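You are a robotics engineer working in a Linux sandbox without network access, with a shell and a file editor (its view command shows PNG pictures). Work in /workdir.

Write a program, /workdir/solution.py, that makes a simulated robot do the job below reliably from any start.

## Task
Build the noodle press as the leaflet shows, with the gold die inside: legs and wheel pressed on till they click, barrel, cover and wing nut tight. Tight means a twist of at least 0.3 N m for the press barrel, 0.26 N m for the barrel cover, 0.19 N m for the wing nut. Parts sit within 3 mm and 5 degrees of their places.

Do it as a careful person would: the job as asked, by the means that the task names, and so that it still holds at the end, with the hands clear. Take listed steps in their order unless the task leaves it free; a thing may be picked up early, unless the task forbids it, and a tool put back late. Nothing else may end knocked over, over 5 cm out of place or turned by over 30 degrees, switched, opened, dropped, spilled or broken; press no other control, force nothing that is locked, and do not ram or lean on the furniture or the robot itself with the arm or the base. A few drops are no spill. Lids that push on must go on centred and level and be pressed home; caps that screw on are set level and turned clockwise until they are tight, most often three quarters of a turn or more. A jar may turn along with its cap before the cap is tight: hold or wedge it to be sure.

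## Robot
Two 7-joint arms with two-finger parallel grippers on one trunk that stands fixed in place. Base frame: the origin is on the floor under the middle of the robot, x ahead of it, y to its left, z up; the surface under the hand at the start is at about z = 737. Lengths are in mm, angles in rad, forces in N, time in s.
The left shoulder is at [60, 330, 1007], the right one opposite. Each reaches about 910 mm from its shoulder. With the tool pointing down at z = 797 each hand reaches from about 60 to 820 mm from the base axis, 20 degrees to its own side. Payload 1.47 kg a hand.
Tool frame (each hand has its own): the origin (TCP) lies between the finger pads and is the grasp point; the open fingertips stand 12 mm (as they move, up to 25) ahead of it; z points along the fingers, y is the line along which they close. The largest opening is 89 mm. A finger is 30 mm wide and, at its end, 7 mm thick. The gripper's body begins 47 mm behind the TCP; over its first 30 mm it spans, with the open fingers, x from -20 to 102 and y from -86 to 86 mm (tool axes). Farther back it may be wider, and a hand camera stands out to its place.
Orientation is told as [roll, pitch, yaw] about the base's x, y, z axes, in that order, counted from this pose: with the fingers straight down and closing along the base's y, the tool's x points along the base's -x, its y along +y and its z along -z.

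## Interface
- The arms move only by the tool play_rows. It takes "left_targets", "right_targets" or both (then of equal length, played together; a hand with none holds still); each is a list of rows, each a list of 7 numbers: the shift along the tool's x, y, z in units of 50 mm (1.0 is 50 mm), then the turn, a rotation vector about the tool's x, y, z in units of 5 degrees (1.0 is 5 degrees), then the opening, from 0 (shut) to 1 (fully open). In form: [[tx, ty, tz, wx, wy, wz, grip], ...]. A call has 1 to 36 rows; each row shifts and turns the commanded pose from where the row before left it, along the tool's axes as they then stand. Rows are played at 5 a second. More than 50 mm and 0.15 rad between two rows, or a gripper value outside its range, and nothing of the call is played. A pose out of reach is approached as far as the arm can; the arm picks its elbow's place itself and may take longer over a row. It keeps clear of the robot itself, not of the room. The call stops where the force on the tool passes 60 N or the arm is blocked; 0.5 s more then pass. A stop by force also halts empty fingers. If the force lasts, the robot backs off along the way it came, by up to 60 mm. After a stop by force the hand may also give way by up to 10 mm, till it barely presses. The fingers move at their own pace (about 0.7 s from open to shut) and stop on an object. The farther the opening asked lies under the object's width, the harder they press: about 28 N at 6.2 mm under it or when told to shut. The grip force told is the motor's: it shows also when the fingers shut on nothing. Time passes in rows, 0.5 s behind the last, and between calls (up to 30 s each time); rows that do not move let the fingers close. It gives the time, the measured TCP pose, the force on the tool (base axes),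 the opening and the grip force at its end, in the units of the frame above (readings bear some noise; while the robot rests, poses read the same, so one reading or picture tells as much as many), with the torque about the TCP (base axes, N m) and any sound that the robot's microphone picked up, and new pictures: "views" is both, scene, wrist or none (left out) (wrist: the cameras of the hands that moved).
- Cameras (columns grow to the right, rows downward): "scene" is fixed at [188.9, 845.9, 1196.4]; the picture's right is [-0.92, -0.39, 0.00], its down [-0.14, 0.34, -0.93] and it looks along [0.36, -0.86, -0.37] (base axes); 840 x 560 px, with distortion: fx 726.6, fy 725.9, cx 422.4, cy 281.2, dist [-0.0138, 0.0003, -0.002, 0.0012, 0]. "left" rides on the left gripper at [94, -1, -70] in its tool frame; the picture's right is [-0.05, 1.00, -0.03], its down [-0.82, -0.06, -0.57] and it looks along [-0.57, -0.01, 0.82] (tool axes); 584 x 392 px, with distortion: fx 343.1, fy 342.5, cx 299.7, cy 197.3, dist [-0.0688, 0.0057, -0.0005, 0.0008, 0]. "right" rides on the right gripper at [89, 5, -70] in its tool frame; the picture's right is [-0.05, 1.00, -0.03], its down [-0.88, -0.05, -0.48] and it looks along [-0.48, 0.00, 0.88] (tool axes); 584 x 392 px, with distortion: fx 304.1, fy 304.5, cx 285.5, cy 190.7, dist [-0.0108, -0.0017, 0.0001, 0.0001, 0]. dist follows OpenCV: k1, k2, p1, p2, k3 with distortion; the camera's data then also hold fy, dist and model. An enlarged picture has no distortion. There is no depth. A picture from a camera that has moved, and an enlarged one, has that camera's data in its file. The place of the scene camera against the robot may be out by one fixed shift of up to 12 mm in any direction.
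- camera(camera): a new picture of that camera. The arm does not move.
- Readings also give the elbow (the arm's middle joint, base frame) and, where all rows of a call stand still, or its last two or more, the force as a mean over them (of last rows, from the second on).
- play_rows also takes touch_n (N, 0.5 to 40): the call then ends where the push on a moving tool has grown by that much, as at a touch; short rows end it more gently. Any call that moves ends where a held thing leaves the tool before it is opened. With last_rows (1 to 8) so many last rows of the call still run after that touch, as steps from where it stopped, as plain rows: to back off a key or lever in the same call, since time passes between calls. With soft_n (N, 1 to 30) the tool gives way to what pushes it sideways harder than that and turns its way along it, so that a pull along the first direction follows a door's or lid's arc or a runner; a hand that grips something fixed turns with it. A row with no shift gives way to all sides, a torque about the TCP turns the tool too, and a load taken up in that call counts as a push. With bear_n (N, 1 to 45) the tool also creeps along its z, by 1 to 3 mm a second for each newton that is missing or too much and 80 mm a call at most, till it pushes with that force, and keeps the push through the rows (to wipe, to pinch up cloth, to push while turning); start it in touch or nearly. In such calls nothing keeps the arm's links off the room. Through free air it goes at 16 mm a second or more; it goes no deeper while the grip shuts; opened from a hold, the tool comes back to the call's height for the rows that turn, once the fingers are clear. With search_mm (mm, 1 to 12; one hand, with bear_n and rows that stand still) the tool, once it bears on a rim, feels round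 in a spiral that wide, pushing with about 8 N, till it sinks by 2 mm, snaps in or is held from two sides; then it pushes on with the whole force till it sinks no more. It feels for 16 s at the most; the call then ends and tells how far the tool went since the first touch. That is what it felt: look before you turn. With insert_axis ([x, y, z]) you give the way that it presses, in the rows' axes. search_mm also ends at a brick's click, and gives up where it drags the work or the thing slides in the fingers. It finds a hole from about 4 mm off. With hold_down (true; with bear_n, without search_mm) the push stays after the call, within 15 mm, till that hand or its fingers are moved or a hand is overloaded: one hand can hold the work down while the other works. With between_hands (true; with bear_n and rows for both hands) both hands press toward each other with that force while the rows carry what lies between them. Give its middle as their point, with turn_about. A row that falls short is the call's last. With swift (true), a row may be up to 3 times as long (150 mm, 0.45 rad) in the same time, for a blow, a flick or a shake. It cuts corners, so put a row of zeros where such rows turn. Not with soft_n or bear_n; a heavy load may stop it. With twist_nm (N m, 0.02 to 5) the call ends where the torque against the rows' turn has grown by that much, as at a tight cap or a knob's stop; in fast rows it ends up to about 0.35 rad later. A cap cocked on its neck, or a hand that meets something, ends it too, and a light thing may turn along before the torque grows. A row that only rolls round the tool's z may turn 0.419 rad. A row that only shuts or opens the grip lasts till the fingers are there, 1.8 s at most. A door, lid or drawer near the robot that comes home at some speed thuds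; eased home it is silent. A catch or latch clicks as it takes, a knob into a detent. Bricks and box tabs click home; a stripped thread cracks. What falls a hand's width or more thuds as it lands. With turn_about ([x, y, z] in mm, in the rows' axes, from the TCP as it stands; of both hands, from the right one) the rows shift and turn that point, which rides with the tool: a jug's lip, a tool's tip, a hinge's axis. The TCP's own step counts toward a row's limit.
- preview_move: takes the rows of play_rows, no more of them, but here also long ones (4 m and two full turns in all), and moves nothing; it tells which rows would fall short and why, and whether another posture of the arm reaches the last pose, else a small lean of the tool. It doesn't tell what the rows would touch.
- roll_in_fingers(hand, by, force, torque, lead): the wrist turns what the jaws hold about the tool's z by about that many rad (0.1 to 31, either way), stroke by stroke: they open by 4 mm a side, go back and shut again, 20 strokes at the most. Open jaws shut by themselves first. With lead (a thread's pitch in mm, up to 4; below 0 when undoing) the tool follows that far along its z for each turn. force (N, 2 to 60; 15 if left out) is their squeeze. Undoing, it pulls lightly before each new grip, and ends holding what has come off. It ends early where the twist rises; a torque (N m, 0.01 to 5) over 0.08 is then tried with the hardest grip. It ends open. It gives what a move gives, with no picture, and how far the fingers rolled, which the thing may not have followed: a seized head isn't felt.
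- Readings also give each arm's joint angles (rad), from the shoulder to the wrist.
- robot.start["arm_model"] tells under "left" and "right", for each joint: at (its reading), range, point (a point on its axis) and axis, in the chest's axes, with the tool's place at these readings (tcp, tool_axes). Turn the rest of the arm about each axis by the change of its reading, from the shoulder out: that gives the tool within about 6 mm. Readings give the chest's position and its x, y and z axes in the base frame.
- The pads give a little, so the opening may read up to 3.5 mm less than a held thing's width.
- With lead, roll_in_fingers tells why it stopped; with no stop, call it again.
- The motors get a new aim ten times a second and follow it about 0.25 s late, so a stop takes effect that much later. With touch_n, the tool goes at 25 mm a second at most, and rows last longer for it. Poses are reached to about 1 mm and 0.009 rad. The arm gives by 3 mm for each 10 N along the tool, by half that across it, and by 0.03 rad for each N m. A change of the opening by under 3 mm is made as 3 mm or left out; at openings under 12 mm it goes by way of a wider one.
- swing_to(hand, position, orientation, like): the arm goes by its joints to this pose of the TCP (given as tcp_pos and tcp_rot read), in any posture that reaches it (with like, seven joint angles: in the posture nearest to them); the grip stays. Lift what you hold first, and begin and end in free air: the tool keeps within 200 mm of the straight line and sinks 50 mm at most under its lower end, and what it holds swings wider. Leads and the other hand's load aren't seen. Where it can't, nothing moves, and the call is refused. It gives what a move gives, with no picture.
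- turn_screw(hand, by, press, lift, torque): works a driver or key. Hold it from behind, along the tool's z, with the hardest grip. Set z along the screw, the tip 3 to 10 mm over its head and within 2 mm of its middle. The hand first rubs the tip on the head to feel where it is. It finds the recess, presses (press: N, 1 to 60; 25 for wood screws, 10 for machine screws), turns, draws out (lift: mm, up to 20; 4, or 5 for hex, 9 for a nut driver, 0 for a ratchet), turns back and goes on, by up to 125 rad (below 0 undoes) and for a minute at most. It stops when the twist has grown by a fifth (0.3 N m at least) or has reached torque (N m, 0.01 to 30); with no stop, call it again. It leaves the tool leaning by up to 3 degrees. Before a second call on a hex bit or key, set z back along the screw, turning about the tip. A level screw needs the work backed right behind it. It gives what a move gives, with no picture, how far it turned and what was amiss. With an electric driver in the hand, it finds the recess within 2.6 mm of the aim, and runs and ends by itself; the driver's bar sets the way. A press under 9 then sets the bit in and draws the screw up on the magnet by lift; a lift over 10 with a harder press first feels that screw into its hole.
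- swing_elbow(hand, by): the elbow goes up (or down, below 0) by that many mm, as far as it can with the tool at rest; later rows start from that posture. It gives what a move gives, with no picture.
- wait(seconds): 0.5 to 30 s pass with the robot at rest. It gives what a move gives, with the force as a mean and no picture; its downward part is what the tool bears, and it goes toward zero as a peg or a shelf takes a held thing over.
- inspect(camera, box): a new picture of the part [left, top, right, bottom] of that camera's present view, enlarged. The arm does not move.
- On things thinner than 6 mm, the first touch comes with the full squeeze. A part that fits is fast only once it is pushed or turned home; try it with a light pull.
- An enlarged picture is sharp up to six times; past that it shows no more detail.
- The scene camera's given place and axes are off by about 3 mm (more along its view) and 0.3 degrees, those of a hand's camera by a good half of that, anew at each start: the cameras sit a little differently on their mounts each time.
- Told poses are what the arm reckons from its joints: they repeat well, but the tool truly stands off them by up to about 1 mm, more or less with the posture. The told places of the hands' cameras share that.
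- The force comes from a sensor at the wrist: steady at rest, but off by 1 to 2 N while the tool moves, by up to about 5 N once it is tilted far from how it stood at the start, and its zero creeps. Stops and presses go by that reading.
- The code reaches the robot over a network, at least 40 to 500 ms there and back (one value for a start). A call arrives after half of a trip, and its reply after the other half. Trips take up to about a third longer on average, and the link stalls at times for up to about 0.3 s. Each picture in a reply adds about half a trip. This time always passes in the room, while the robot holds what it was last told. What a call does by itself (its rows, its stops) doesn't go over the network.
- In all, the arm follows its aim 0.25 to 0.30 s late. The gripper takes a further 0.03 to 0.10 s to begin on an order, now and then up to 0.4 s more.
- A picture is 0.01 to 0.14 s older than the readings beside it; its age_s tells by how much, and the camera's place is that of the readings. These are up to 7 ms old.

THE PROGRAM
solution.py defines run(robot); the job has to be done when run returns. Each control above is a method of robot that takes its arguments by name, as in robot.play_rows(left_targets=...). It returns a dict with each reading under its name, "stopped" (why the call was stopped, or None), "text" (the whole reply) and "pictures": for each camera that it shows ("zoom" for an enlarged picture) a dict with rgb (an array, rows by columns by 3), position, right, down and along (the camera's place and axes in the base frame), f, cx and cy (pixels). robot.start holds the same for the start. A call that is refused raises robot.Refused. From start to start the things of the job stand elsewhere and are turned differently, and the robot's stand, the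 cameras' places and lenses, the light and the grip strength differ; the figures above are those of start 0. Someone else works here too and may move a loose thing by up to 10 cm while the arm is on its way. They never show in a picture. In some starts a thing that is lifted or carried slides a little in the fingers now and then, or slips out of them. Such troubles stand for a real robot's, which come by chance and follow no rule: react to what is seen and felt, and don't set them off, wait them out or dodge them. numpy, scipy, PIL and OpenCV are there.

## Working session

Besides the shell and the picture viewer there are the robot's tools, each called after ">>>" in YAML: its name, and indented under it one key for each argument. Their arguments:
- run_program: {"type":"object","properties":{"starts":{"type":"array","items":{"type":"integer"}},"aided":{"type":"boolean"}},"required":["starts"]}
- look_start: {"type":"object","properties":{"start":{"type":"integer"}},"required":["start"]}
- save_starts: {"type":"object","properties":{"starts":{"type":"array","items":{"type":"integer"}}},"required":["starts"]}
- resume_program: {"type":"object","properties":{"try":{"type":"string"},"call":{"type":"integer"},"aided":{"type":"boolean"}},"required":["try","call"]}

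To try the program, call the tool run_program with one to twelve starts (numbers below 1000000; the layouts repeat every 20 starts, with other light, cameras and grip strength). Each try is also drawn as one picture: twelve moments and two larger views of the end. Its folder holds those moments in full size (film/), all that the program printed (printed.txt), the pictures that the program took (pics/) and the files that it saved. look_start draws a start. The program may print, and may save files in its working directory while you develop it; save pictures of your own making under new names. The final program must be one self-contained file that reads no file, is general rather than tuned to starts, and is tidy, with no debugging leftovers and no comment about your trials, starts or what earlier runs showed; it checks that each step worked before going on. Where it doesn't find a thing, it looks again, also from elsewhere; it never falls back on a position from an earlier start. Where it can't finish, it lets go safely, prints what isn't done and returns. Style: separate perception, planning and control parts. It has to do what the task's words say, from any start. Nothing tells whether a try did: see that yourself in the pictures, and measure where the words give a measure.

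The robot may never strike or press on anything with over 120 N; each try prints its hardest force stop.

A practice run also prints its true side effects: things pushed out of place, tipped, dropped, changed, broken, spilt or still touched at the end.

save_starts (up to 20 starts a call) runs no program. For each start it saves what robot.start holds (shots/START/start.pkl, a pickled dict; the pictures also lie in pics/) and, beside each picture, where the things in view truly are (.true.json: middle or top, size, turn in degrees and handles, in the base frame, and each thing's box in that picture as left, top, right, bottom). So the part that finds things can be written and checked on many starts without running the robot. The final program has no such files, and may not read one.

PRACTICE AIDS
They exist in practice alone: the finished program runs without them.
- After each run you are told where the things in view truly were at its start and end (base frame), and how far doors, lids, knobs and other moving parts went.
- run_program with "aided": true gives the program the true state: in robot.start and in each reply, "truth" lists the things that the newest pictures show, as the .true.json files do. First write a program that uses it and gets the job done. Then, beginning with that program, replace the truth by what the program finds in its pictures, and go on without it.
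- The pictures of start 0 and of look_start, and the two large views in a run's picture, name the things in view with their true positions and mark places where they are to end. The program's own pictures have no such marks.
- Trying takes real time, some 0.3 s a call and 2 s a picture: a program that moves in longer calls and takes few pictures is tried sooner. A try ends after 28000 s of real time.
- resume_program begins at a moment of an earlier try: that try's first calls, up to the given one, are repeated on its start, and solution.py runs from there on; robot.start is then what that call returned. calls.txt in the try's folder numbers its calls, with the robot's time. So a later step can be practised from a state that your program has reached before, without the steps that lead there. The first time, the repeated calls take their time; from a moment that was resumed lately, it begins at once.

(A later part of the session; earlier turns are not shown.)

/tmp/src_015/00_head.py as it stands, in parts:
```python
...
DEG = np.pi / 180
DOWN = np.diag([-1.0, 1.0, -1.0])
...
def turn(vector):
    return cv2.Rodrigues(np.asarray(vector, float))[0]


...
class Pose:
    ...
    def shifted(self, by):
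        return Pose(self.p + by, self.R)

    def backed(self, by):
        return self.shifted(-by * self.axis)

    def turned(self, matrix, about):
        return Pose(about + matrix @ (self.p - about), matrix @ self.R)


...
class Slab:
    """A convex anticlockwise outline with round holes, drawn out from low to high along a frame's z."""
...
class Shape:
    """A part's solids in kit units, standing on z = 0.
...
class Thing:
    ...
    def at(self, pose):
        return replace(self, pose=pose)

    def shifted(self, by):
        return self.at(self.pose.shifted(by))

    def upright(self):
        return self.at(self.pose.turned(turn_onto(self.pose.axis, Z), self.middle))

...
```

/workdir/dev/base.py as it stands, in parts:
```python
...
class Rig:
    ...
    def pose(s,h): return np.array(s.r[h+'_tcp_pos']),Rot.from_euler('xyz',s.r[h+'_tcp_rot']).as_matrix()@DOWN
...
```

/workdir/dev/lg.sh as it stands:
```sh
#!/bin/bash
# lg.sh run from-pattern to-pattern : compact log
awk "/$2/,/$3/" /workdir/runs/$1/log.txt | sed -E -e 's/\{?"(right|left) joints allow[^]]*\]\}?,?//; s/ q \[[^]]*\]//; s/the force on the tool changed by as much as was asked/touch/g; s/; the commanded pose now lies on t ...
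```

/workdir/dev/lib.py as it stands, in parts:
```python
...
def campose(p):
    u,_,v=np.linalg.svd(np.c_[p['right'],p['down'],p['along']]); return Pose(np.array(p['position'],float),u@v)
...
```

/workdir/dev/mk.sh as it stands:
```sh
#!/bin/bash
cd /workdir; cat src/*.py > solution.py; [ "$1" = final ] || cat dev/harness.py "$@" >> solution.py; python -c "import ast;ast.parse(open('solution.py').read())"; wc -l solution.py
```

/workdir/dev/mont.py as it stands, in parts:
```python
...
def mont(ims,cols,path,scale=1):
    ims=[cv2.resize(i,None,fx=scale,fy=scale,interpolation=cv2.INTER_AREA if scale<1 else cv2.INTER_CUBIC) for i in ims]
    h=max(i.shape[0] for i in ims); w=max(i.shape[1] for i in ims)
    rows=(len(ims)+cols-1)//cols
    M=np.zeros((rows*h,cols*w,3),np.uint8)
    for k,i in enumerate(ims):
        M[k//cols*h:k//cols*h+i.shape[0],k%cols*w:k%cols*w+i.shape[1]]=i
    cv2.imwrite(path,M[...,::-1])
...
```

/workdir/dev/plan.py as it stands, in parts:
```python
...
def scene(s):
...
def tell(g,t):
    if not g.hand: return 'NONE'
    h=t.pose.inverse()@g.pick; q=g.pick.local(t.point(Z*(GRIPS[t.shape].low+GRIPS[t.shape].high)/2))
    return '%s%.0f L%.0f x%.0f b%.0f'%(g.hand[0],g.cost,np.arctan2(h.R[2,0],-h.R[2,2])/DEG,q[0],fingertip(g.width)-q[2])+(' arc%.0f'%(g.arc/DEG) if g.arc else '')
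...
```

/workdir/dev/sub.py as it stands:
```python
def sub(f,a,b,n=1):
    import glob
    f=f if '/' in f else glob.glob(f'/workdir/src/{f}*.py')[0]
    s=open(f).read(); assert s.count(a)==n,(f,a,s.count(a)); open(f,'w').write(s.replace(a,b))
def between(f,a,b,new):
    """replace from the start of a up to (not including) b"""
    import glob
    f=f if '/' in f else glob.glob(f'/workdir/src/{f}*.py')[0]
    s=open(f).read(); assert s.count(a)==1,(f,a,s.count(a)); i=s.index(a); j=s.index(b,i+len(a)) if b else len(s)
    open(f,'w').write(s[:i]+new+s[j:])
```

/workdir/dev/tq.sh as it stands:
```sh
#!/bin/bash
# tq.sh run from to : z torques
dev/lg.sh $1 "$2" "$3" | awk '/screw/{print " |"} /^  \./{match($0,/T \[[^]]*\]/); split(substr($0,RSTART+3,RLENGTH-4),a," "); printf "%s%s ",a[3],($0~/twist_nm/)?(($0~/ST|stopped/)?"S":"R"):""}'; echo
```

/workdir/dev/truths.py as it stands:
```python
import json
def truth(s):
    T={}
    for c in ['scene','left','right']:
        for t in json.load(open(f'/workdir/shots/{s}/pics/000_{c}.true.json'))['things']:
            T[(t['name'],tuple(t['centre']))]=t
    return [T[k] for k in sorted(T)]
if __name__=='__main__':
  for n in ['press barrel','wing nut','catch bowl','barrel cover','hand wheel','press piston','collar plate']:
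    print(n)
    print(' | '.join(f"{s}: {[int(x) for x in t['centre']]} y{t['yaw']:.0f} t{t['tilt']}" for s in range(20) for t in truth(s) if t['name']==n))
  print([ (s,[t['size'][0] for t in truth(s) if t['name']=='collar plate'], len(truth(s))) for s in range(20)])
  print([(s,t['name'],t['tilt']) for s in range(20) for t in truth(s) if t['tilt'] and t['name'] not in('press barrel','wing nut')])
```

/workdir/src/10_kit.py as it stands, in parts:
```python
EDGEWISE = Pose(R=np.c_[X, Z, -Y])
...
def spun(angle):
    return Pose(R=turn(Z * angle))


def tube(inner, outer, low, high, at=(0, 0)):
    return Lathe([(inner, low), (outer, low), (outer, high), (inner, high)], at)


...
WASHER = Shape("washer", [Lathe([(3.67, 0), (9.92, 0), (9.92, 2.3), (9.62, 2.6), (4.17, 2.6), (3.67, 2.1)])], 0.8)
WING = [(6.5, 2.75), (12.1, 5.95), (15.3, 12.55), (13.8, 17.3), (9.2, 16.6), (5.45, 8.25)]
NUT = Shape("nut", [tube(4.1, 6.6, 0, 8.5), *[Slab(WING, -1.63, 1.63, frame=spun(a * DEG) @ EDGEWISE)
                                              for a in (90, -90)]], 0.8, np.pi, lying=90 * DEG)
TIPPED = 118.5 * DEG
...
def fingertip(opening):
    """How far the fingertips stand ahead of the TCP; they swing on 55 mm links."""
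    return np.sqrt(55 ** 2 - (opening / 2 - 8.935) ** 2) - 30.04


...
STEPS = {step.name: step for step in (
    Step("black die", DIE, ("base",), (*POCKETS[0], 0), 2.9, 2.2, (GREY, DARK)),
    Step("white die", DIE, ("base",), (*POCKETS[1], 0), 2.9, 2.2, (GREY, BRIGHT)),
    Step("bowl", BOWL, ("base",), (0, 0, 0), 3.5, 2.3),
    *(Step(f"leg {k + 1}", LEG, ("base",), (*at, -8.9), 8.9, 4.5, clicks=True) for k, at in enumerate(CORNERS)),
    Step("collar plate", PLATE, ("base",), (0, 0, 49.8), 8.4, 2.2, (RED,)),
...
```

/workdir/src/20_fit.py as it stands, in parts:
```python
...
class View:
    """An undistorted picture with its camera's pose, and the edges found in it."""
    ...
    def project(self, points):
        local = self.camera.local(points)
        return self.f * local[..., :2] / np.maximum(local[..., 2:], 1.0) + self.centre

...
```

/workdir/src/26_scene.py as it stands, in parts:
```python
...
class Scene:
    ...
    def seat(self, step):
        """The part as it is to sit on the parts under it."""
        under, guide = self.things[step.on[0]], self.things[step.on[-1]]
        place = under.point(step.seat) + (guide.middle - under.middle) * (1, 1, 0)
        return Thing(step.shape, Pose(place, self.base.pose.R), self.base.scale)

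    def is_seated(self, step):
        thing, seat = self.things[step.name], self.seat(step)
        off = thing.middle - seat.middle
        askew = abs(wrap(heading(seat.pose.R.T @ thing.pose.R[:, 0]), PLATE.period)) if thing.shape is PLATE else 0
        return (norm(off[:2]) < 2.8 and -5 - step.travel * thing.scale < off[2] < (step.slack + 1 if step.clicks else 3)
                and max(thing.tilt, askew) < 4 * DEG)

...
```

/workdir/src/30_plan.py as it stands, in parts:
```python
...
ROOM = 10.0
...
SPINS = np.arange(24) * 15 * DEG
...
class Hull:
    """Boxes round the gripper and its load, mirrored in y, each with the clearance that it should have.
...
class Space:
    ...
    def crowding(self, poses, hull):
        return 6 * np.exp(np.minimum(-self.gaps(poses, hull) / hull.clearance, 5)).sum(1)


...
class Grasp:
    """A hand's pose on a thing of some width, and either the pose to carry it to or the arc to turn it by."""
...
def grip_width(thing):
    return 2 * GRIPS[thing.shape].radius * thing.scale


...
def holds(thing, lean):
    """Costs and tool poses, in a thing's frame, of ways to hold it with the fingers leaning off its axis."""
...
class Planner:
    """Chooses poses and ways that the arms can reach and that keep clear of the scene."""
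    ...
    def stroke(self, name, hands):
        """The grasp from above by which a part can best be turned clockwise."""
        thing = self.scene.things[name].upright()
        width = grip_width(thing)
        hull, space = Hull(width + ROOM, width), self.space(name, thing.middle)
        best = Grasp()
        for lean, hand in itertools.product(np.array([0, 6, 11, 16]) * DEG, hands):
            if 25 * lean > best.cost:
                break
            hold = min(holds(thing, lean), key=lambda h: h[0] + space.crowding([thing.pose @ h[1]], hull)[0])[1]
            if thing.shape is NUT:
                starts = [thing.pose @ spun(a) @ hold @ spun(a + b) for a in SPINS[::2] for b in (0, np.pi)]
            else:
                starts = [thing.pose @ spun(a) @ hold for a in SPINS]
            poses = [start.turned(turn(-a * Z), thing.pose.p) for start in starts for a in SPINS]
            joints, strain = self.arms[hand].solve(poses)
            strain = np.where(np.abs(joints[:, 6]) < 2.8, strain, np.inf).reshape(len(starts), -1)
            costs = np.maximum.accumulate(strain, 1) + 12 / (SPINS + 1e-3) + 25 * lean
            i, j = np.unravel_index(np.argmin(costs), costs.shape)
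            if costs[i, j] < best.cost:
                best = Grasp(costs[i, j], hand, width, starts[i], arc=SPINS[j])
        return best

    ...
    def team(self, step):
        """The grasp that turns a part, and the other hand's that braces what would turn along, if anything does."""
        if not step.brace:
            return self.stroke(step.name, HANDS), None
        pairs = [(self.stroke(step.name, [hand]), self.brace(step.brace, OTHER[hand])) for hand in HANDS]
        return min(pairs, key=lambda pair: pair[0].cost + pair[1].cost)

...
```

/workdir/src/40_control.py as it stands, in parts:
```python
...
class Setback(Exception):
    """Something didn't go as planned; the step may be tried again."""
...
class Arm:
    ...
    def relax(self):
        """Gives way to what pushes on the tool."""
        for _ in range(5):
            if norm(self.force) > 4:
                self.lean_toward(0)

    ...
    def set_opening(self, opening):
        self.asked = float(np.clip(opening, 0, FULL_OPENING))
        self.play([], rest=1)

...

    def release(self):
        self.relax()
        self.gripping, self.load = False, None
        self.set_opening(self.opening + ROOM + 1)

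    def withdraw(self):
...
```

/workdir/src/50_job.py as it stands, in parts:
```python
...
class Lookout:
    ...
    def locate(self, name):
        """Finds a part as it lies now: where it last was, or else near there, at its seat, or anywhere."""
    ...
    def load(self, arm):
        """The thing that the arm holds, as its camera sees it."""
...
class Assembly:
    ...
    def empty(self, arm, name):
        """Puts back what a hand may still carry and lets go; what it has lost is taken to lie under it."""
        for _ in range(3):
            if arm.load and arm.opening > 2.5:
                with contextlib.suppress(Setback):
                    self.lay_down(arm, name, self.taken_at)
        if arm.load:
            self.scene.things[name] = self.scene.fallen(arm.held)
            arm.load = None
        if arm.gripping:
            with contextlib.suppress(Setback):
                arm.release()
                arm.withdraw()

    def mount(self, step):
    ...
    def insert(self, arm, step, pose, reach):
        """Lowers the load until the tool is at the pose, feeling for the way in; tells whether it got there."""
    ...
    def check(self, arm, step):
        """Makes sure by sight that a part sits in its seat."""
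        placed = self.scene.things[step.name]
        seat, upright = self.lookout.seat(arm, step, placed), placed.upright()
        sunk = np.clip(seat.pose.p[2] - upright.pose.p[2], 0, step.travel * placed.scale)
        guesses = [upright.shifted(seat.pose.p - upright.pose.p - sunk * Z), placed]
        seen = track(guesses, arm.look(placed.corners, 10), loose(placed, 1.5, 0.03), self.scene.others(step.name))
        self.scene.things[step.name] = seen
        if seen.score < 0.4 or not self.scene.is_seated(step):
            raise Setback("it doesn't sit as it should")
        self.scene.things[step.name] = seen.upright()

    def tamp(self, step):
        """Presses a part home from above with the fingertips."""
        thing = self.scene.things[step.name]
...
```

```bash
cd /workdir; for r in 020_start20 020_start64 021_start21 021_start37 021_start46 021_start47; do echo "## $r"; for p in "barrel tighten/,/piston mount" "cover tighten/,/wheel mount" "wing nut tighten/,/ZZZ"; do a=${p%%/,/*}; b=${p##*/,/}; dev/tq.sh $r "$a" "$b" | grep S | cut -c1-420 | head -3; echo -; done; done
```

```text
## 020_start20
0.00 0.00 0.01 0.01 -0.14S 0.12 -0.21S 0.12 -0.26S 0.12 -0.22S 0.11 -0.06S 0.38 0.61  |
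-
0.01 0.01 0.02 0.01 -0.11S 0.15 0.16 0.16 0.18 0.20 0.20 0.23 0.22 0.21 0.23 0.42 0.38 0.34 0.26 0.15  |
-
-0.01 0.00 0.01 0.01 0.01 -0.10S 0.14 0.14 0.15 0.17 0.17 0.18 0.21 0.21 0.22 0.24 0.24 0.25 0.25 0.25 0.25 0.26 0.26 0.24 0.23 0.26 0.22 0.21 0.18 0.16 0.12  |
-
## 020_start64
0.00 0.00 0.00 0.00 0.01 -0.07S 0.16 0.21 0.22 0.24 0.27 0.26 0.25 0.48 0.44 0.41 0.35 0.31 0.25 0.20  |
-
0.01 0.00 0.00 0.00 0.00 -0.13S 0.15 0.15 0.17 0.19 0.21 0.22 0.24 0.24 0.25 0.24 0.69  |
-
0.00 0.01 0.00 0.00 0.02 -0.12S 0.13 0.14 0.15 0.14 0.16 0.18 0.18 0.17 0.18 0.18 0.17 0.24 0.23 0.21 0.21 0.22 0.19 0.17 0.14 0.11  |
-
## 021_start21
0.01 0.00 0.01 0.01 -0.13S 0.14 0.21 0.26 0.30 0.23 0.37 0.40 0.44 0.47 0.45 0.44 0.57 0.50 0.77  |
-
-0.01 0.01 0.00 0.00 0.01 -0.13S 0.13 0.16 0.19 0.22 0.23 0.25 0.27 0.29 0.30 0.30 0.31 0.50  |
-
0.00 0.01 0.01 0.00 0.02 -0.14S 0.09 -0.18S 0.08 -0.19S 0.09 -0.21S 0.12 0.25 0.25 0.25 0.24 0.29 0.41  |
-
## 021_start37
0.00 0.02 0.02 0.01 0.00 0.05R -0.18S 0.11 -0.20S 0.12 0.17 0.16 0.28 0.30 0.33 0.35 0.37 0.38 0.37 0.46  |
0.01 0.01 0.01 0.01 -0.04S 0.29 0.70  |
-
0.00 0.01 0.01 0.00 0.04R -0.20S 0.17 0.20 0.23 0.24 0.27 0.29 0.28 0.30 0.17 0.15 0.13 0.31 0.32 0.32 0.32  |
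0.00 0.01 0.00 0.01 -0.09S 0.58  |
-
0.00 -0.01 -0.01 -0.01 -0.14S 0.12  |
0.00 0.00 0.00 0.00 -0.16S 0.13 0.15 0.16 0.18 0.18 0.18 0.20 0.21 0.19 0.20 0.27 0.27 0.25 0.24 0.25 0.23 0.22 0.18 0.17 0.14 0.11  |
-
## 021_start46
0.00 0.01 0.00 0.00 -0.15S 0.10 -0.14S 0.16 0.27 0.27 0.26 0.24 0.28 0.41 0.63  |
-
0.03 0.02 0.01 0.01 0.01 0.00S 0.15 0.15 0.20 0.22 0.24 0.27 0.30 0.32 0.34 0.36 0.38 0.36 0.38 0.50 0.34 0.32 0.38 0.77  |
-
0.02 0.01 0.00 0.01 0.01 -0.14S 0.14 0.14 0.17 0.18 0.19 0.18 0.22 0.22 0.21 0.20 0.22 0.21 0.37 0.35 0.35 0.35 0.33 0.31 0.27 0.26 0.23 0.21 0.17  |
-
## 021_start47
0.01 0.02 0.01 0.02 0.00 -0.09S 0.14 0.19 0.23 0.28 0.30 0.36 0.39 0.42 0.46 0.51 0.53 0.56 0.58 0.55 0.52 0.49 0.43 0.35 0.30  |
-
0.04 0.00 0.00 -0.01 0.00 -0.15S 0.16 0.17 0.19 0.22 0.24 0.27 0.29 0.31 0.34 0.35 0.35 0.36 0.40 0.43 0.38 0.32 0.24 0.20  |
-
0.03 0.03 0.03 0.02 -0.08S 0.13 -0.06S 0.13 0.00R  |
0.03 0.03 0.03 -0.02 -0.07S 0.11 0.08S 0.24 0.24 0.23 0.22 0.20 0.19 0.19 0.17 0.17 0.17 0.14 0.12 0.11S 0.21 0.43  |
0.02 0.03 0.02 0.04 0.02 0.00 0.00 0.00 0.02 0.02 0.03 0.02 0.02 0.04 0.00 0.02 0.03 0.02 0.01 -0.09S 0.15 0.15 0.15 0.15 0.21 0.22 0.19 0.15 0.14 0.11 0.01S 0.03 -0.07S 0.14 0.15 0.15 0.14 0.19 0.25 0.24 0.23 0.22 0.21 0.19 0.20 0.19 0.17 0.17 0.15 0.14 0.15 0.13  |
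-
```

```bash
cd /workdir; ls -t dev | head -40; ls runs | tr '\n' ' '; cat dev/sub.py; cat dev/plan.py
```

```text
plan.py
t3.py
t2.py
t1.py
lib.py
reid.py
harness.py
settle.py
stats.py
plannut2.py
pb.py
plannut.py
ortho.py
ex1.py
cols.py
tipstat.py
b.py
a.py
tq.sh
lint.py
extra.py
scene19.pkl
scene9.pkl
scene8.pkl
scene18.pkl
scene7.pkl
scene17.pkl
scene6.pkl
scene16.pkl
scene15.pkl
scene5.pkl
scene4.pkl
scene14.pkl
scene3.pkl
scene13.pkl
scene12.pkl
scene2.pkl
scene1.pkl
scene11.pkl
scene0.pkl
002_start1 003_start0 005_start0 006_start0 007_start2 008_start2 009_start2 010_start2 011_start0 011_start1 011_start3 012_start10 012_start11 012_start12 012_start13 012_start14 012_start2 012_start4 012_start5 012_start6 012_start7 012_start8 012_start9 013_start15 013_start16 013_start17 013_start18 013_start19 014_start9 015_start22 015_start27 015_start29 015_start31 016_start40 016_start45 016_start50 017_start27 017_start50 017_start52 018_start0 018_start1 018_start12 018_start13 018_start14 018_start15 018_start19 018_start2 018_start24 018_start5 018_start50 018_start8 019_start0 019_start1 019_start12 019_start14 019_start19 019_start2 019_start50 019_start8 020_start20 020_start21 020_start39 020_start64 021_start21 021_start37 021_start46 021_start47 def sub(f,a,b,n=1):
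    import glob
    f=f if '/' in f else glob.glob(f'/workdir/src/{f}*.py')[0]
    s=open(f).read(); assert s.count(a)==n,(f,a,s.count(a)); open(f,'w').write(s.replace(a,b))
def between(f,a,b,new):
    """replace from the start of a up to (not including) b"""
    import glob
    f=f if '/' in f else glob.glob(f'/workdir/src/{f}*.py')[0]
    s=open(f).read(); assert s.count(a)==1,(f,a,s.count(a)); i=s.index(a); j=s.index(b,i+len(a)) if b else len(s)
    open(f,'w').write(s[:i]+new+s[j:])
from lib import *
SC=pickle.load(open('dev/scales.pkl','rb')); TT=pickle.load(open('dev/truths.pkl','rb'))
def scene(s):
    f=f'dev/scenefix{s}.pkl'
    if os.path.exists(f):
        return mkscene({n:e for n,e in pickle.load(open(f,'rb')).items() if 'peg' not in n})
    E=pickle.load(open(f'dev/scene{s}.pkl','rb')); T=TT[s]
    b=rescaled(unpack(E['base']),SC[s]); floor=[t for t in T if t['name']=='press piston'][0]['foot_top_z'][0]
    sc=Scene(b.shifted(Z*(floor+11.7*SC[s]-b.pose.p[2])))
    V,_=surveyviews(s); legs=[t for t in T if 'leg' in t['name']]
    for n,st in STEPS.items():
        t=rescaled(unpack(E.get(n) or E['?'+n]),SC[s]); k=legs.pop() if 'leg' in n else nearest_truth(n,t,T)[0]; t=t.shifted(k['centre']-t.middle)
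        if k['tilt']==0: t=t.upright()
        if k['name'] in V: t=sc.recognise(n,t,V[k['name']]) or t
        sc.things[n]=t
    if 'wing nut' in V: sc.note_peg(t,V['wing nut'])
    pickle.dump({n:(t.shape.name,t.pose.p,t.pose.R,t.scale,t.score) for n,t in [*sc.things.items(),*[('peg',p) for p in sc.stands]]},open(f,'wb')); return sc
def tell(g,t):
    if not g.hand: return 'NONE'
    h=t.pose.inverse()@g.pick; q=g.pick.local(t.point(Z*(GRIPS[t.shape].low+GRIPS[t.shape].high)/2))
    return '%s%.0f L%.0f x%.0f b%.0f'%(g.hand[0],g.cost,np.arctan2(h.R[2,0],-h.R[2,2])/DEG,q[0],fingertip(g.width)-q[2])+(' arc%.0f'%(g.arc/DEG) if g.arc else '')
if __name__=='__main__':
  for s in map(int,sys.argv[1:]):
   try:
    sc=scene(s); P=Planner(pickle.load(open(f'shots/{s}/start.pkl','rb'))); P.scene=sc; t0=time.time(); out=[]
    for n,st in STEPS.items():
        sc.things[n]=t=sc.above_ground(sc.things[n]); g=P.transfer(st,[]); (g.cost>7.5 or t.tilt>.15) and out.append(n+' t%.0f '%(t.tilt/DEG)+tell(g,t))
        if g.cost>20: g=P.relay(n,[]); out.append('RELAY %s %.0f w%.0f'%(g.hand,g.cost,g.width)); t=t.at(g.place@g.pick.inverse()@t.pose); t=sc.things[n]=sc.fallen(tipped(t)) if needs_tipping(t) else t; out.append(str(np.round(sc.base.pose.local(t.middle)[:2]/t.scale))+tell(P.transfer(st,[]),t))
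        sc.things[n]=t=sc.seat(st)
        if st.twist:
            g,b=P.team(st); g.cost>4.5 and out.append('T '+tell(g,t)); sc.things[n]=t.shifted(-7*Z)
            if b: out.append('B '+tell(b,t)[:8]+(' h%.0f'%(heading(b.pick.axis)/DEG) if b.hand else ''))
    print(s,round(time.time()-t0),'; '.join(out).replace(' L0','').replace(' L-0','').replace(' x0','').replace(' x-0','').replace(' t0',''),flush=True)
   except Exception: import traceback; print(s,traceback.format_exc()[-400:])
```

```bash
cd /workdir/dev; cat > e.py <<'EOF'
from sub import *
sub('10','''WING = [(6.5''','''HUB_RADIUS = 6.6
WING = [(6.5''')
sub('10','''NUT = Shape("nut", [tube(4.1, 6.6, 0, 8.5), *[Slab(WING, -1.63, 1.63, frame=spun(a * DEG) @ EDGEWISE)
                                              for a in (90, -90)]], 0.8, np.pi, lying=90 * DEG)''','''NUT = Shape("nut", [tube(4.1, HUB_RADIUS, 0, 8.5), *[Slab(WING, -1.63, 1.63, frame=spun(a * DEG) @ EDGEWISE)
                                                     for a in (90, -90)]], 0.8, np.pi, lying=90 * DEG)''')
between('30','''        """The grasp from above by which a part can best be turned clockwise."""''','''            poses = [start.turned(turn(-a * Z)''','''        """The grasp from above by which a part can best be turned clockwise.

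        The nut is taken by its hub, a little more than a quarter turn past its wing tips, so that the pads drive them.
        """
        thing = self.scene.things[name].upright()
        width = 2 * HUB_RADIUS * thing.scale if thing.shape is NUT else grip_width(thing)
        hull, space = Hull(width + ROOM, width), self.space(name, thing.middle)
        best = Grasp()
        for lean, hand in itertools.product(np.array([0, 6, 11, 16]) * DEG, hands):
            if 25 * lean > best.cost:
                break
            if thing.shape is NUT:
                hold = Pose(4.5 * Z, turn(lean * Y) @ DOWN).backed(fingertip(width))
                starts = [thing.pose @ spun(a - 104 * DEG) @ hold for a in (0, np.pi)]
            else:
                hold = min(holds(thing, lean), key=lambda h: h[0] + space.crowding([thing.pose @ h[1]], hull)[0])[1]
                starts = [thing.pose @ spun(a) @ hold for a in SPINS]
''')
sub('40','''    def release(self):
        self.relax()
        self.gripping, self.load = False, None
        self.set_opening(self.opening + ROOM + 1)
''','''    def release(self, span=0.0):
        """Opens the fingers clear of what they hold, and of that span."""
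        self.relax()
        self.gripping, self.load = False, None
        self.set_opening(max(self.opening, span) + ROOM + 1)
''')
sub('50','''            arm.release()
            if tight:
''','''            arm.release(grip_width(thing))
            if tight:
''')
sub('50','''        """Makes sure by sight that a part sits in its seat."""''','''        """Makes sure by sight that a part sits in its seat; in doubt, it looks again from two sides."""''')
sub('50','''        if seen.score < 0.4 or not self.scene.is_seated(step):
            raise Setback("it doesn't sit as it should")
        self.scene.things[step.name] = seen.upright()
''','''        if seen.score < 0.4 or not self.scene.is_seated(step):
            self.lookout.locate(step.name)
        if not self.scene.is_seated(step):
            raise Setback("it doesn't sit as it should")
        self.scene.things[step.name] = self.scene.things[step.name].upright()
''')
EOF
PYTHONPATH=. python e.py; cd ..; export OMP_NUM_THREADS=1 OPENBLAS_NUM_THREADS=1; dev/mk.sh; python dev/lint.py
cat > dev/plannut3.py <<'EOF'
from lib import *
from plan import scene,tell
for s in map(int,sys.argv[1:]):
  try:
    sc=scene(s); P=Planner(pickle.load(open(f'shots/{s}/start.pkl','rb'))); P.scene=sc
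    for n,st in STEPS.items():
        sc.things[n]=t=sc.seat(st)
        if st.twist and not st.brace: sc.things[n]=t.shifted(-7*Z)
    out=[]
    for a in range(0,180,45):
        sc.things[n]=t.at(t.pose@spun(a*DEG)); g,b=P.team(st); out.append(tell(g,t)+' B%.0f'%b.cost)
    print(s,'; '.join(out),flush=True)
  except Exception as e: print(s,repr(e)[:80])
EOF
(python dev/plannut3.py 0 1 2 4 5 6 7 8 9 & python dev/plannut3.py 10 11 12 13 14 15 16 18 19; wait)
```

```text
2167 solution.py
undefined set()
unused ['__matmul__', '__call__']
long []
attrs {'max', 'query', 'tolist', 'Refused', 'prod', 'ravel', 'suppress', 'argmax', 'from_euler', 'T', 'update', 'as_matrix', 'mean', 'all', 'from_matrix', 'values', 'sum', 'astype', 'remove', 'pop', 'get', 'items', 'any', 'min', 'transpose', 'as_rotvec', 'append', 'as_euler', 'join', 'from_rotvec', 'reshape'}
0 r3 L0 x0 b10 arc270 B1; l4 L0 x0 b10 arc195 B1; l3 L0 x0 b10 arc240 B1; r4 L0 x0 b10 arc225 B1
10 l21 L16 x3 b10 arc60 B1; r14 L6 x1 b10 arc75 B1; r11 L6 x1 b10 arc105 B1; NONE B1
1 r4 L0 x0 b10 arc285 B1; r5 L0 x0 b10 arc150 B1; r4 L0 x0 b10 arc195 B1; r3 L0 x0 b10 arc225 B1
11 r3 L0 x0 b10 arc285 B1; l4 L0 x0 b10 arc210 B1; l3 L0 x0 b10 arc240 B1; r3 L0 x0 b10 arc225 B1
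2 r3 L0 x0 b11 arc255 B1; l4 L0 x0 b11 arc195 B1; l3 L0 x0 b11 arc240 B1; r4 L0 x0 b11 arc210 B1
12 r4 L0 x0 b11 arc285 B1; r5 L0 x0 b11 arc150 B1; r4 L0 x0 b11 arc195 B1; r3 L0 x0 b11 arc225 B1
4 r3 L0 x0 b10 arc270 B1; r6 L0 x0 b10 arc135 B1; r4 L0 x0 b10 arc180 B1; r4 L0 x0 b10 arc225 B1
13 r3 L0 x0 b10 arc270 B1; l4 L0 x0 b10 arc210 B1; l3 L0 x0 b10 arc240 B1; r3 L0 x0 b10 arc225 B1
5 l6 L0 x0 b10 arc150 B1; l5 L0 x0 b10 arc195 B1; l5 L0 x0 b10 arc225 B1; l5 L0 x0 b10 arc300 B1
14 r3 L0 x0 b10 arc270 B1; l4 L0 x0 b10 arc195 B1; l3 L0 x0 b10 arc240 B1; r4 L0 x0 b10 arc225 B1
6 r3 L0 x0 b10 arc285 B1; r5 L0 x0 b10 arc150 B1; r4 L0 x0 b10 arc180 B1; r3 L0 x0 b10 arc225 B1
15 r3 L0 x0 b10 arc285 B1; l4 L0 x0 b10 arc210 B1; l4 L0 x0 b10 arc240 B1; r3 L0 x0 b10 arc225 B1
7 r3 L0 x0 b10 arc270 B1; l4 L0 x0 b10 arc195 B1; l3 L0 x0 b10 arc240 B1; r4 L0 x0 b10 arc225 B1
16 r3 L0 x0 b11 arc285 B1; r5 L0 x0 b11 arc150 B1; r4 L0 x0 b11 arc195 B1; r3 L0 x0 b11 arc225 B1
18 r3 L0 x0 b10 arc255 B1; l4 L0 x0 b10 arc195 B1; l3 L0 x0 b10 arc240 B1; r4 L0 x0 b10 arc210 B1
8 r3 L0 x0 b10 arc285 B1; r5 L0 x0 b10 arc150 B1; r4 L0 x0 b10 arc195 B1; r3 L0 x0 b10 arc225 B1
19 r3 L0 x0 b10 arc270 B1; r6 L0 x0 b10 arc150 B1; r4 L0 x0 b10 arc180 B1; r3 L0 x0 b10 arc225 B1
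9 r3 L0 x0 b11 arc285 B1; r5 L0 x0 b11 arc150 B1; r4 L0 x0 b11 arc195 B1; r3 L0 x0 b11 arc225 B1
```

```bash
cd /workdir; ls shots | tr '\n' ' '; ls shots/21 shots/21/pics; cat dev/mont.py; python - <<'EOF'
import sys; sys.path.insert(0,'dev')
import cv2,glob
from mont import mont
mont([cv2.imread(glob.glob(f'shots/{s}/pics/*scene.png')[0])[...,::-1] for s in (21,22,33,38)],2,'pics/a.png',.8)
EOF
```

```text
0 1 10 11 12 13 14 15 16 17 18 19 2 20 21 22 23 24 25 26 27 28 29 3 30 31 32 33 34 35 36 37 38 39 4 5 6 7 8 9 shots/21:
pics
start.pkl

shots/21/pics:
000_left.json
000_left.png
000_left.true.json
000_right.json
000_right.png
000_right.true.json
000_scene.json
000_scene.png
000_scene.true.json
import pickle,cv2,numpy as np,json
def mont(ims,cols,path,scale=1):
    ims=[cv2.resize(i,None,fx=scale,fy=scale,interpolation=cv2.INTER_AREA if scale<1 else cv2.INTER_CUBIC) for i in ims]
    h=max(i.shape[0] for i in ims); w=max(i.shape[1] for i in ims)
    rows=(len(ims)+cols-1)//cols
    M=np.zeros((rows*h,cols*w,3),np.uint8)
    for k,i in enumerate(ims):
        M[k//cols*h:k//cols*h+i.shape[0],k%cols*w:k%cols*w+i.shape[1]]=i
    cv2.imwrite(path,M[...,::-1])
if __name__=='__main__':
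    D=[pickle.load(open(f'shots/{s}/start.pkl','rb')) for s in range(20)]
    mont([cv2.putText(d['pictures']['scene']['rgb'].copy(),str(s),(10,50),0,2,(255,255,0),3) for s,d in enumerate(D)],4,'pics/m_scene.png',0.55)
    for s in range(20):
        T={}
        for c in ['scene','left','right']:
            for t in json.load(open(f'shots/{s}/pics/000_{c}.true.json'))['things']:
                T[(t['name'],tuple(t['centre']))]=t
        print(s, D[s]['left_tcp_pos'],D[s]['right_tcp_pos'],D[s]['pictures']['scene']['position'],[D[s]['pictures'][c]['f'] for c in ['scene','left','right']])
        if s<4:
          for k in sorted(T): t=T[k]; print('   ',t['name'],t['centre'],t['size'],t['yaw'],t['tilt'],t['foot_top_z'],[x for x in t if x not in('name','centre','size','yaw','tilt','foot_top_z','box')])
```

```bash
cd /workdir/dev; cat > e.py <<'EOF'
from sub import *
sub('30','''starts = [thing.pose @ spun(a - 104 * DEG) @ hold for a in (0, np.pi)]''','''starts = [thing.pose @ spun(a) @ hold @ spun(a + b * DEG) for a in SPINS[::2] for b in (104, 284)]''')
EOF
PYTHONPATH=. python e.py; cd ..; export OMP_NUM_THREADS=1 OPENBLAS_NUM_THREADS=1; dev/mk.sh; python dev/lint.py | head -3; python dev/plannut3.py 10 5; grep -h "stroke" runs/017_start50/log.txt runs/016_start50/log.txt| sort | uniq -c | sort -rn | head -20
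```

```text
2167 solution.py
undefined set()
unused ['__call__', '__matmul__']
long []
10 r12 L2 x0 b10 arc90 B1; r11 L4 x1 b10 arc105 B1; r11 L6 x1 b10 arc135 B1; r11 L4 x1 b10 arc105 B1
5 l6 L0 x0 b10 arc150 B1; l5 L0 x0 b10 arc195 B1; l5 L0 x0 b10 arc225 B1; l5 L0 x0 b10 arc300 B1
      3  stroke right cost 3.7 lean 0 x 0 bite 9.0 arc 255
      2  stroke right cost 4.4 lean 0 x -0 bite 0.5 arc 255
      2  stroke right cost 3.7 lean -0 x -0 bite 9.0 arc 255
      2  stroke right cost 3.6 lean 0 x 0 bite 9.0 arc 255
      2  stroke right cost 3.6 lean -0 x -0 bite 9.0 arc 255
      1  stroke right cost 4.6 lean -0 x 0 bite 0.5 arc 255
      1  stroke right cost 4.5 lean -0 x 0 bite 0.5 arc 255
      1  stroke right cost 4.4 lean -0 x 0 bite 2.0 arc 255
      1  stroke right cost 3.7 lean -0 x -0 bite 9.0 arc 270
      1  stroke right cost 3.6 lean 0 x 0 bite 9.0 arc 270
      1  stroke right cost 3.6 lean 0 x 0 bite 5.5 arc 270
      1  stroke right cost 3.6 lean -0 x -0 bite 6.5 arc 255
```

View /workdir/pics/a.png

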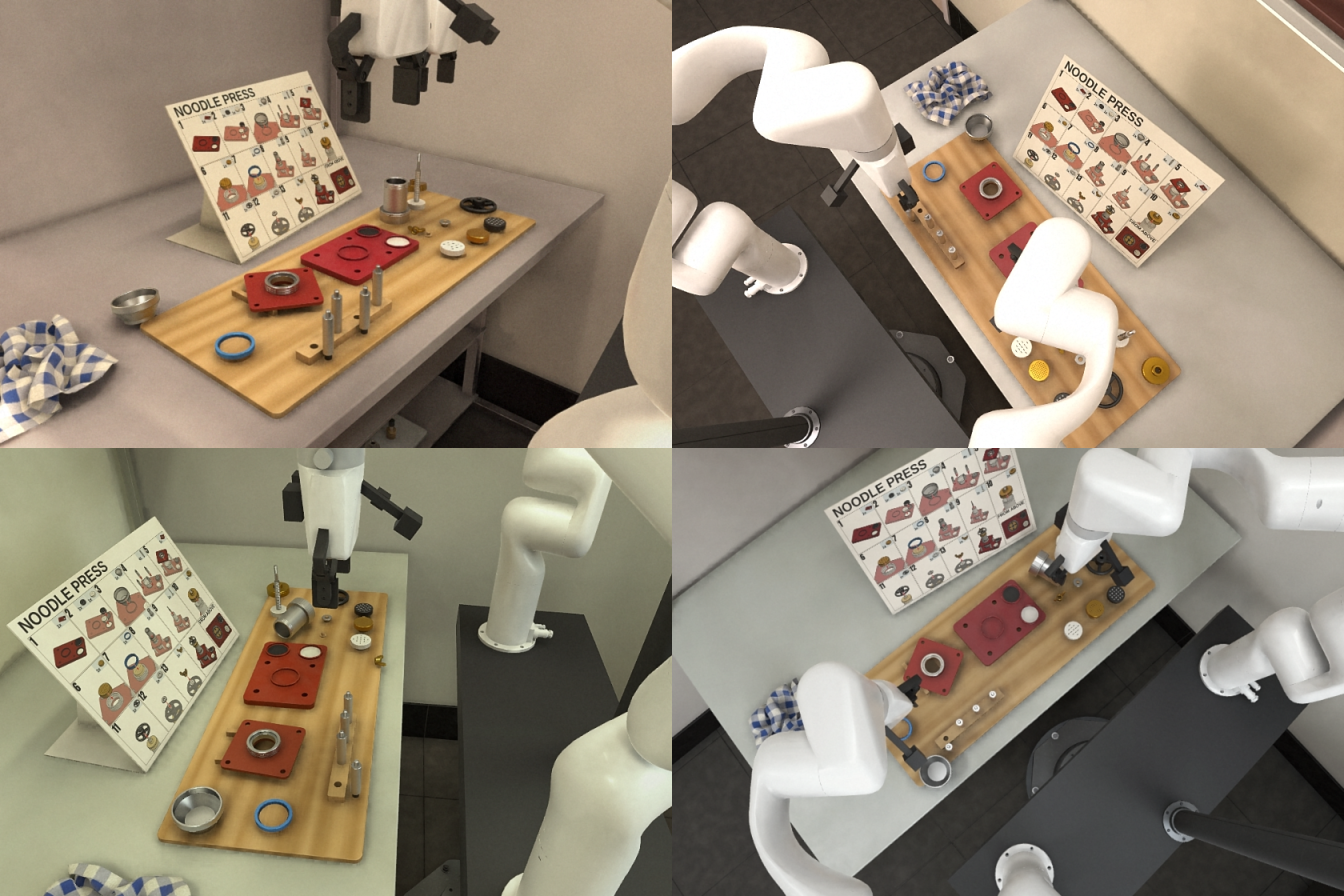

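```bash
cd /workdir; export OMP_NUM_THREADS=1 OPENBLAS_NUM_THREADS=1; python - <<'EOF'
import json
for t in json.load(open('shots/21/pics/000_scene.true.json'))['things']: print(t['name'],t['centre'],t['size'],t['yaw'],t['tilt'],t.get('box'))
EOF
cat > dev/leaf.py <<'EOF'
from lib import *
L=[];B=[]
for s in range(40):
    d=pickle.load(open(f'shots/{s}/start.pkl','rb')); p=d['pictures']['scene']; v=View(p,campose(p))
    T=[t for c in('scene','left','right') for t in json.load(open(f'shots/{s}/pics/000_{c}.true.json'))['things']]
    b=[t for t in T if 'base' in t['name']][0]; P=Pose(np.array(b['centre'],float),turn(Z*b['yaw']*DEG))
    if P.R[0,1]<0: P=P@spun(np.pi)
    def rect(P,xs,ys,v):
        g=np.stack(np.meshgrid(xs,ys),-1); u=v.project(P(np.dstack([g,0*g[...,:1]]))).astype(np.float32); return cv2.remap(v.rgb,u[...,0],u[...,1],cv2.INTER_CUBIC)
    ims=[rect(P.shifted(6*Z),np.arange(-100,100,2.),np.arange(70,-70,-2.),View(d['pictures'][c],campose(d['pictures'][c]))) for c in('scene','left','right')]
    B.append(cv2.putText(np.hstack(ims),str(s),(2,12),0,.45,(255,255,0),1))
    L.append(cv2.putText(rect(P@Pose(np.array([0,150,-20.]),turn(62*DEG*X)),np.arange(-230,230,1.5),np.arange(330,0,-1.5),v),str(s),(2,12),0,.45,(255,0,0),1))
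mont(B,5,'pics/a.png'); mont(L[20:],5,'pics/b.png')
EOF
python dev/leaf.py
```

```text
catch bowl [744.0, 137.0, 752.0] [71.0, 71.0, 33.0] 135.0 13 [138, 359, 200, 406]
collar plate [607.0, -33.0, 761.0] [112.0, 112.0, 19.0] -131.0 0 [305, 334, 405, 391]
gold noodle die [445.0, -400.0, 753.0] [43.0, 43.0, 11.0] -94.0 0 [583, 286, 612, 304]
sealing ring [561.0, 115.0, 751.0] [53.0, 53.0, 7.0] -94.0 0 [268, 414, 319, 449]
press piston [621.0, -480.0, 801.0] [38.0, 38.0, 121.0] -97.0 0 [509, 191, 532, 263]
washer [527.0, -428.0, 749.0] [22.0, 22.0, 3.0] 77.0 0 [549, 274, 564, 281]
white noodle die [459.0, -323.0, 753.0] [43.0, 43.0, 11.0] -158.0 0 [550, 301, 581, 321]
black noodle die [441.0, -469.0, 753.0] [43.0, 43.0, 11.0] -94.0 0 [604, 271, 633, 289]
press leg [453.0, 52.0, 778.0] [15.0, 15.0, 75.0] -96.0 0 [403, 386, 418, 450]
press leg [471.0, 9.0, 781.0] [15.0, 15.0, 75.0] 113.0 0 [414, 361, 428, 417]
press leg [448.0, -26.0, 778.0] [15.0, 15.0, 75.0] 115.0 0 [448, 357, 464, 418]
press leg [465.0, -84.0, 781.0] [15.0, 15.0, 75.0] 130.0 0 [464, 331, 479, 383]
press barrel [626.0, -400.0, 781.0] [61.0, 61.0, 82.0] -124.0 0 [474, 221, 513, 281]
barrel cover [682.0, -582.0, 748.0] [55.0, 55.0, 24.0] 95.0 12 [509, 223, 534, 240]
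hand wheel [514.0, -557.0, 751.0] [78.0, 78.0, 20.0] -36.0 0 [574, 246, 622, 268]
wing nut [557.0, -365.0, 748.0] [35.0, 15.0, 20.0] 14.0 90 [509, 282, 532, 294]Traceback (most recent call last):
  File "/workdir/dev/leaf.py", line 6, in <module>
    b=[t for t in T if 'base' in t['name']][0]; P=Pose(np.array(b['centre'],float),turn(Z*b['yaw']*DEG))
      ~~~~~~~~~~~~~~~~~~~~~~~~~~~~~~~~~~~~~^^^
IndexError: list index out of range
```

View /workdir/pics/a.png

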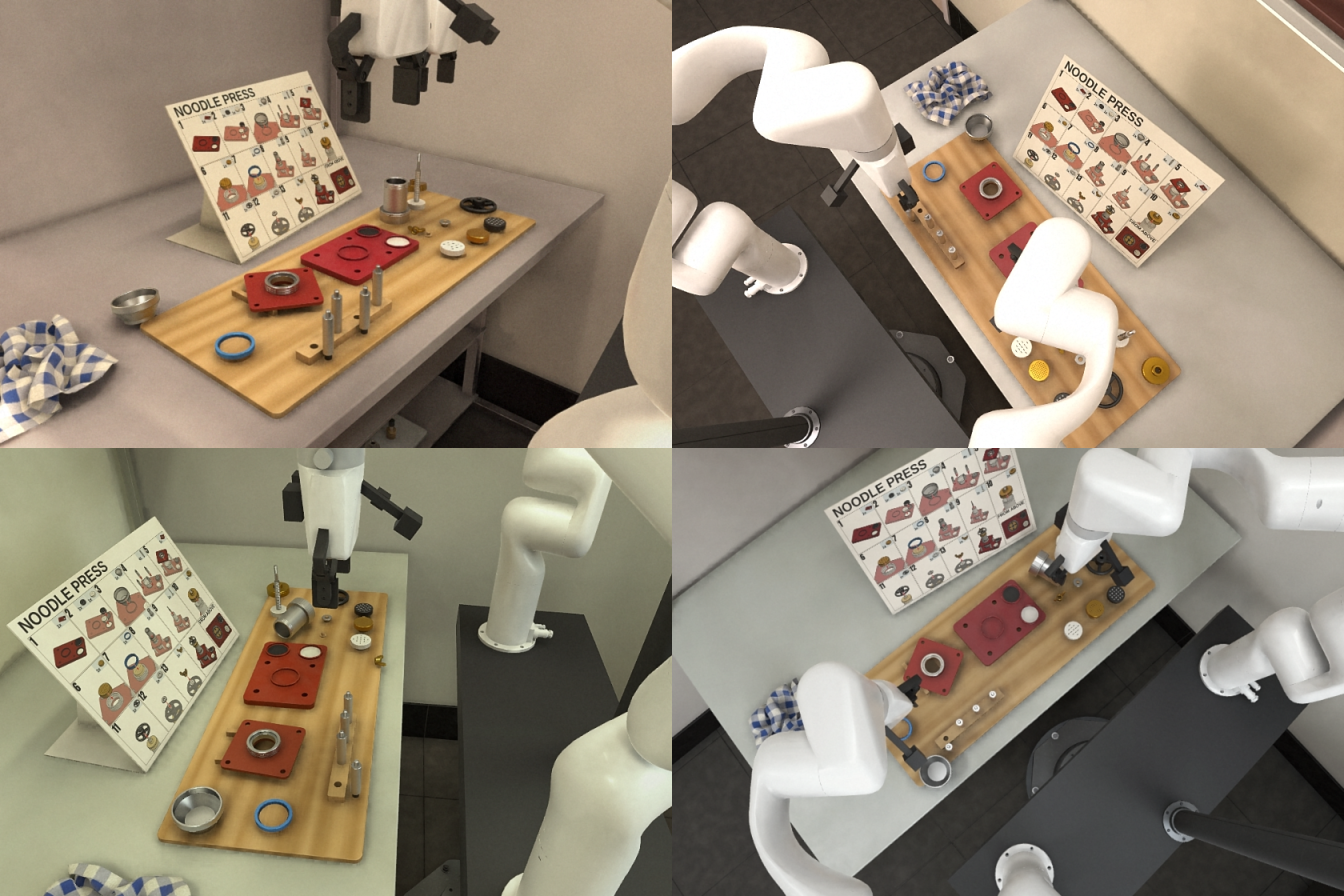

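View /workdir/pics/b.png

```text
The path /workdir/pics/b.png does not exist. Please provide a valid path.
```

```bash
cd /workdir; export OMP_NUM_THREADS=1 OPENBLAS_NUM_THREADS=1; sed -i "/b=\[t for t in T/c\    P=unpack(pickle.load(open(f'dev/scene{s%20}.pkl','rb'))['base']).pose; P=Pose(P((24,0,-6)),P.R)" dev/leaf.py; sed -i '/if P.R\[0,1\]<0/d' dev/leaf.py; python dev/leaf.py
```

```text
(no output)
```

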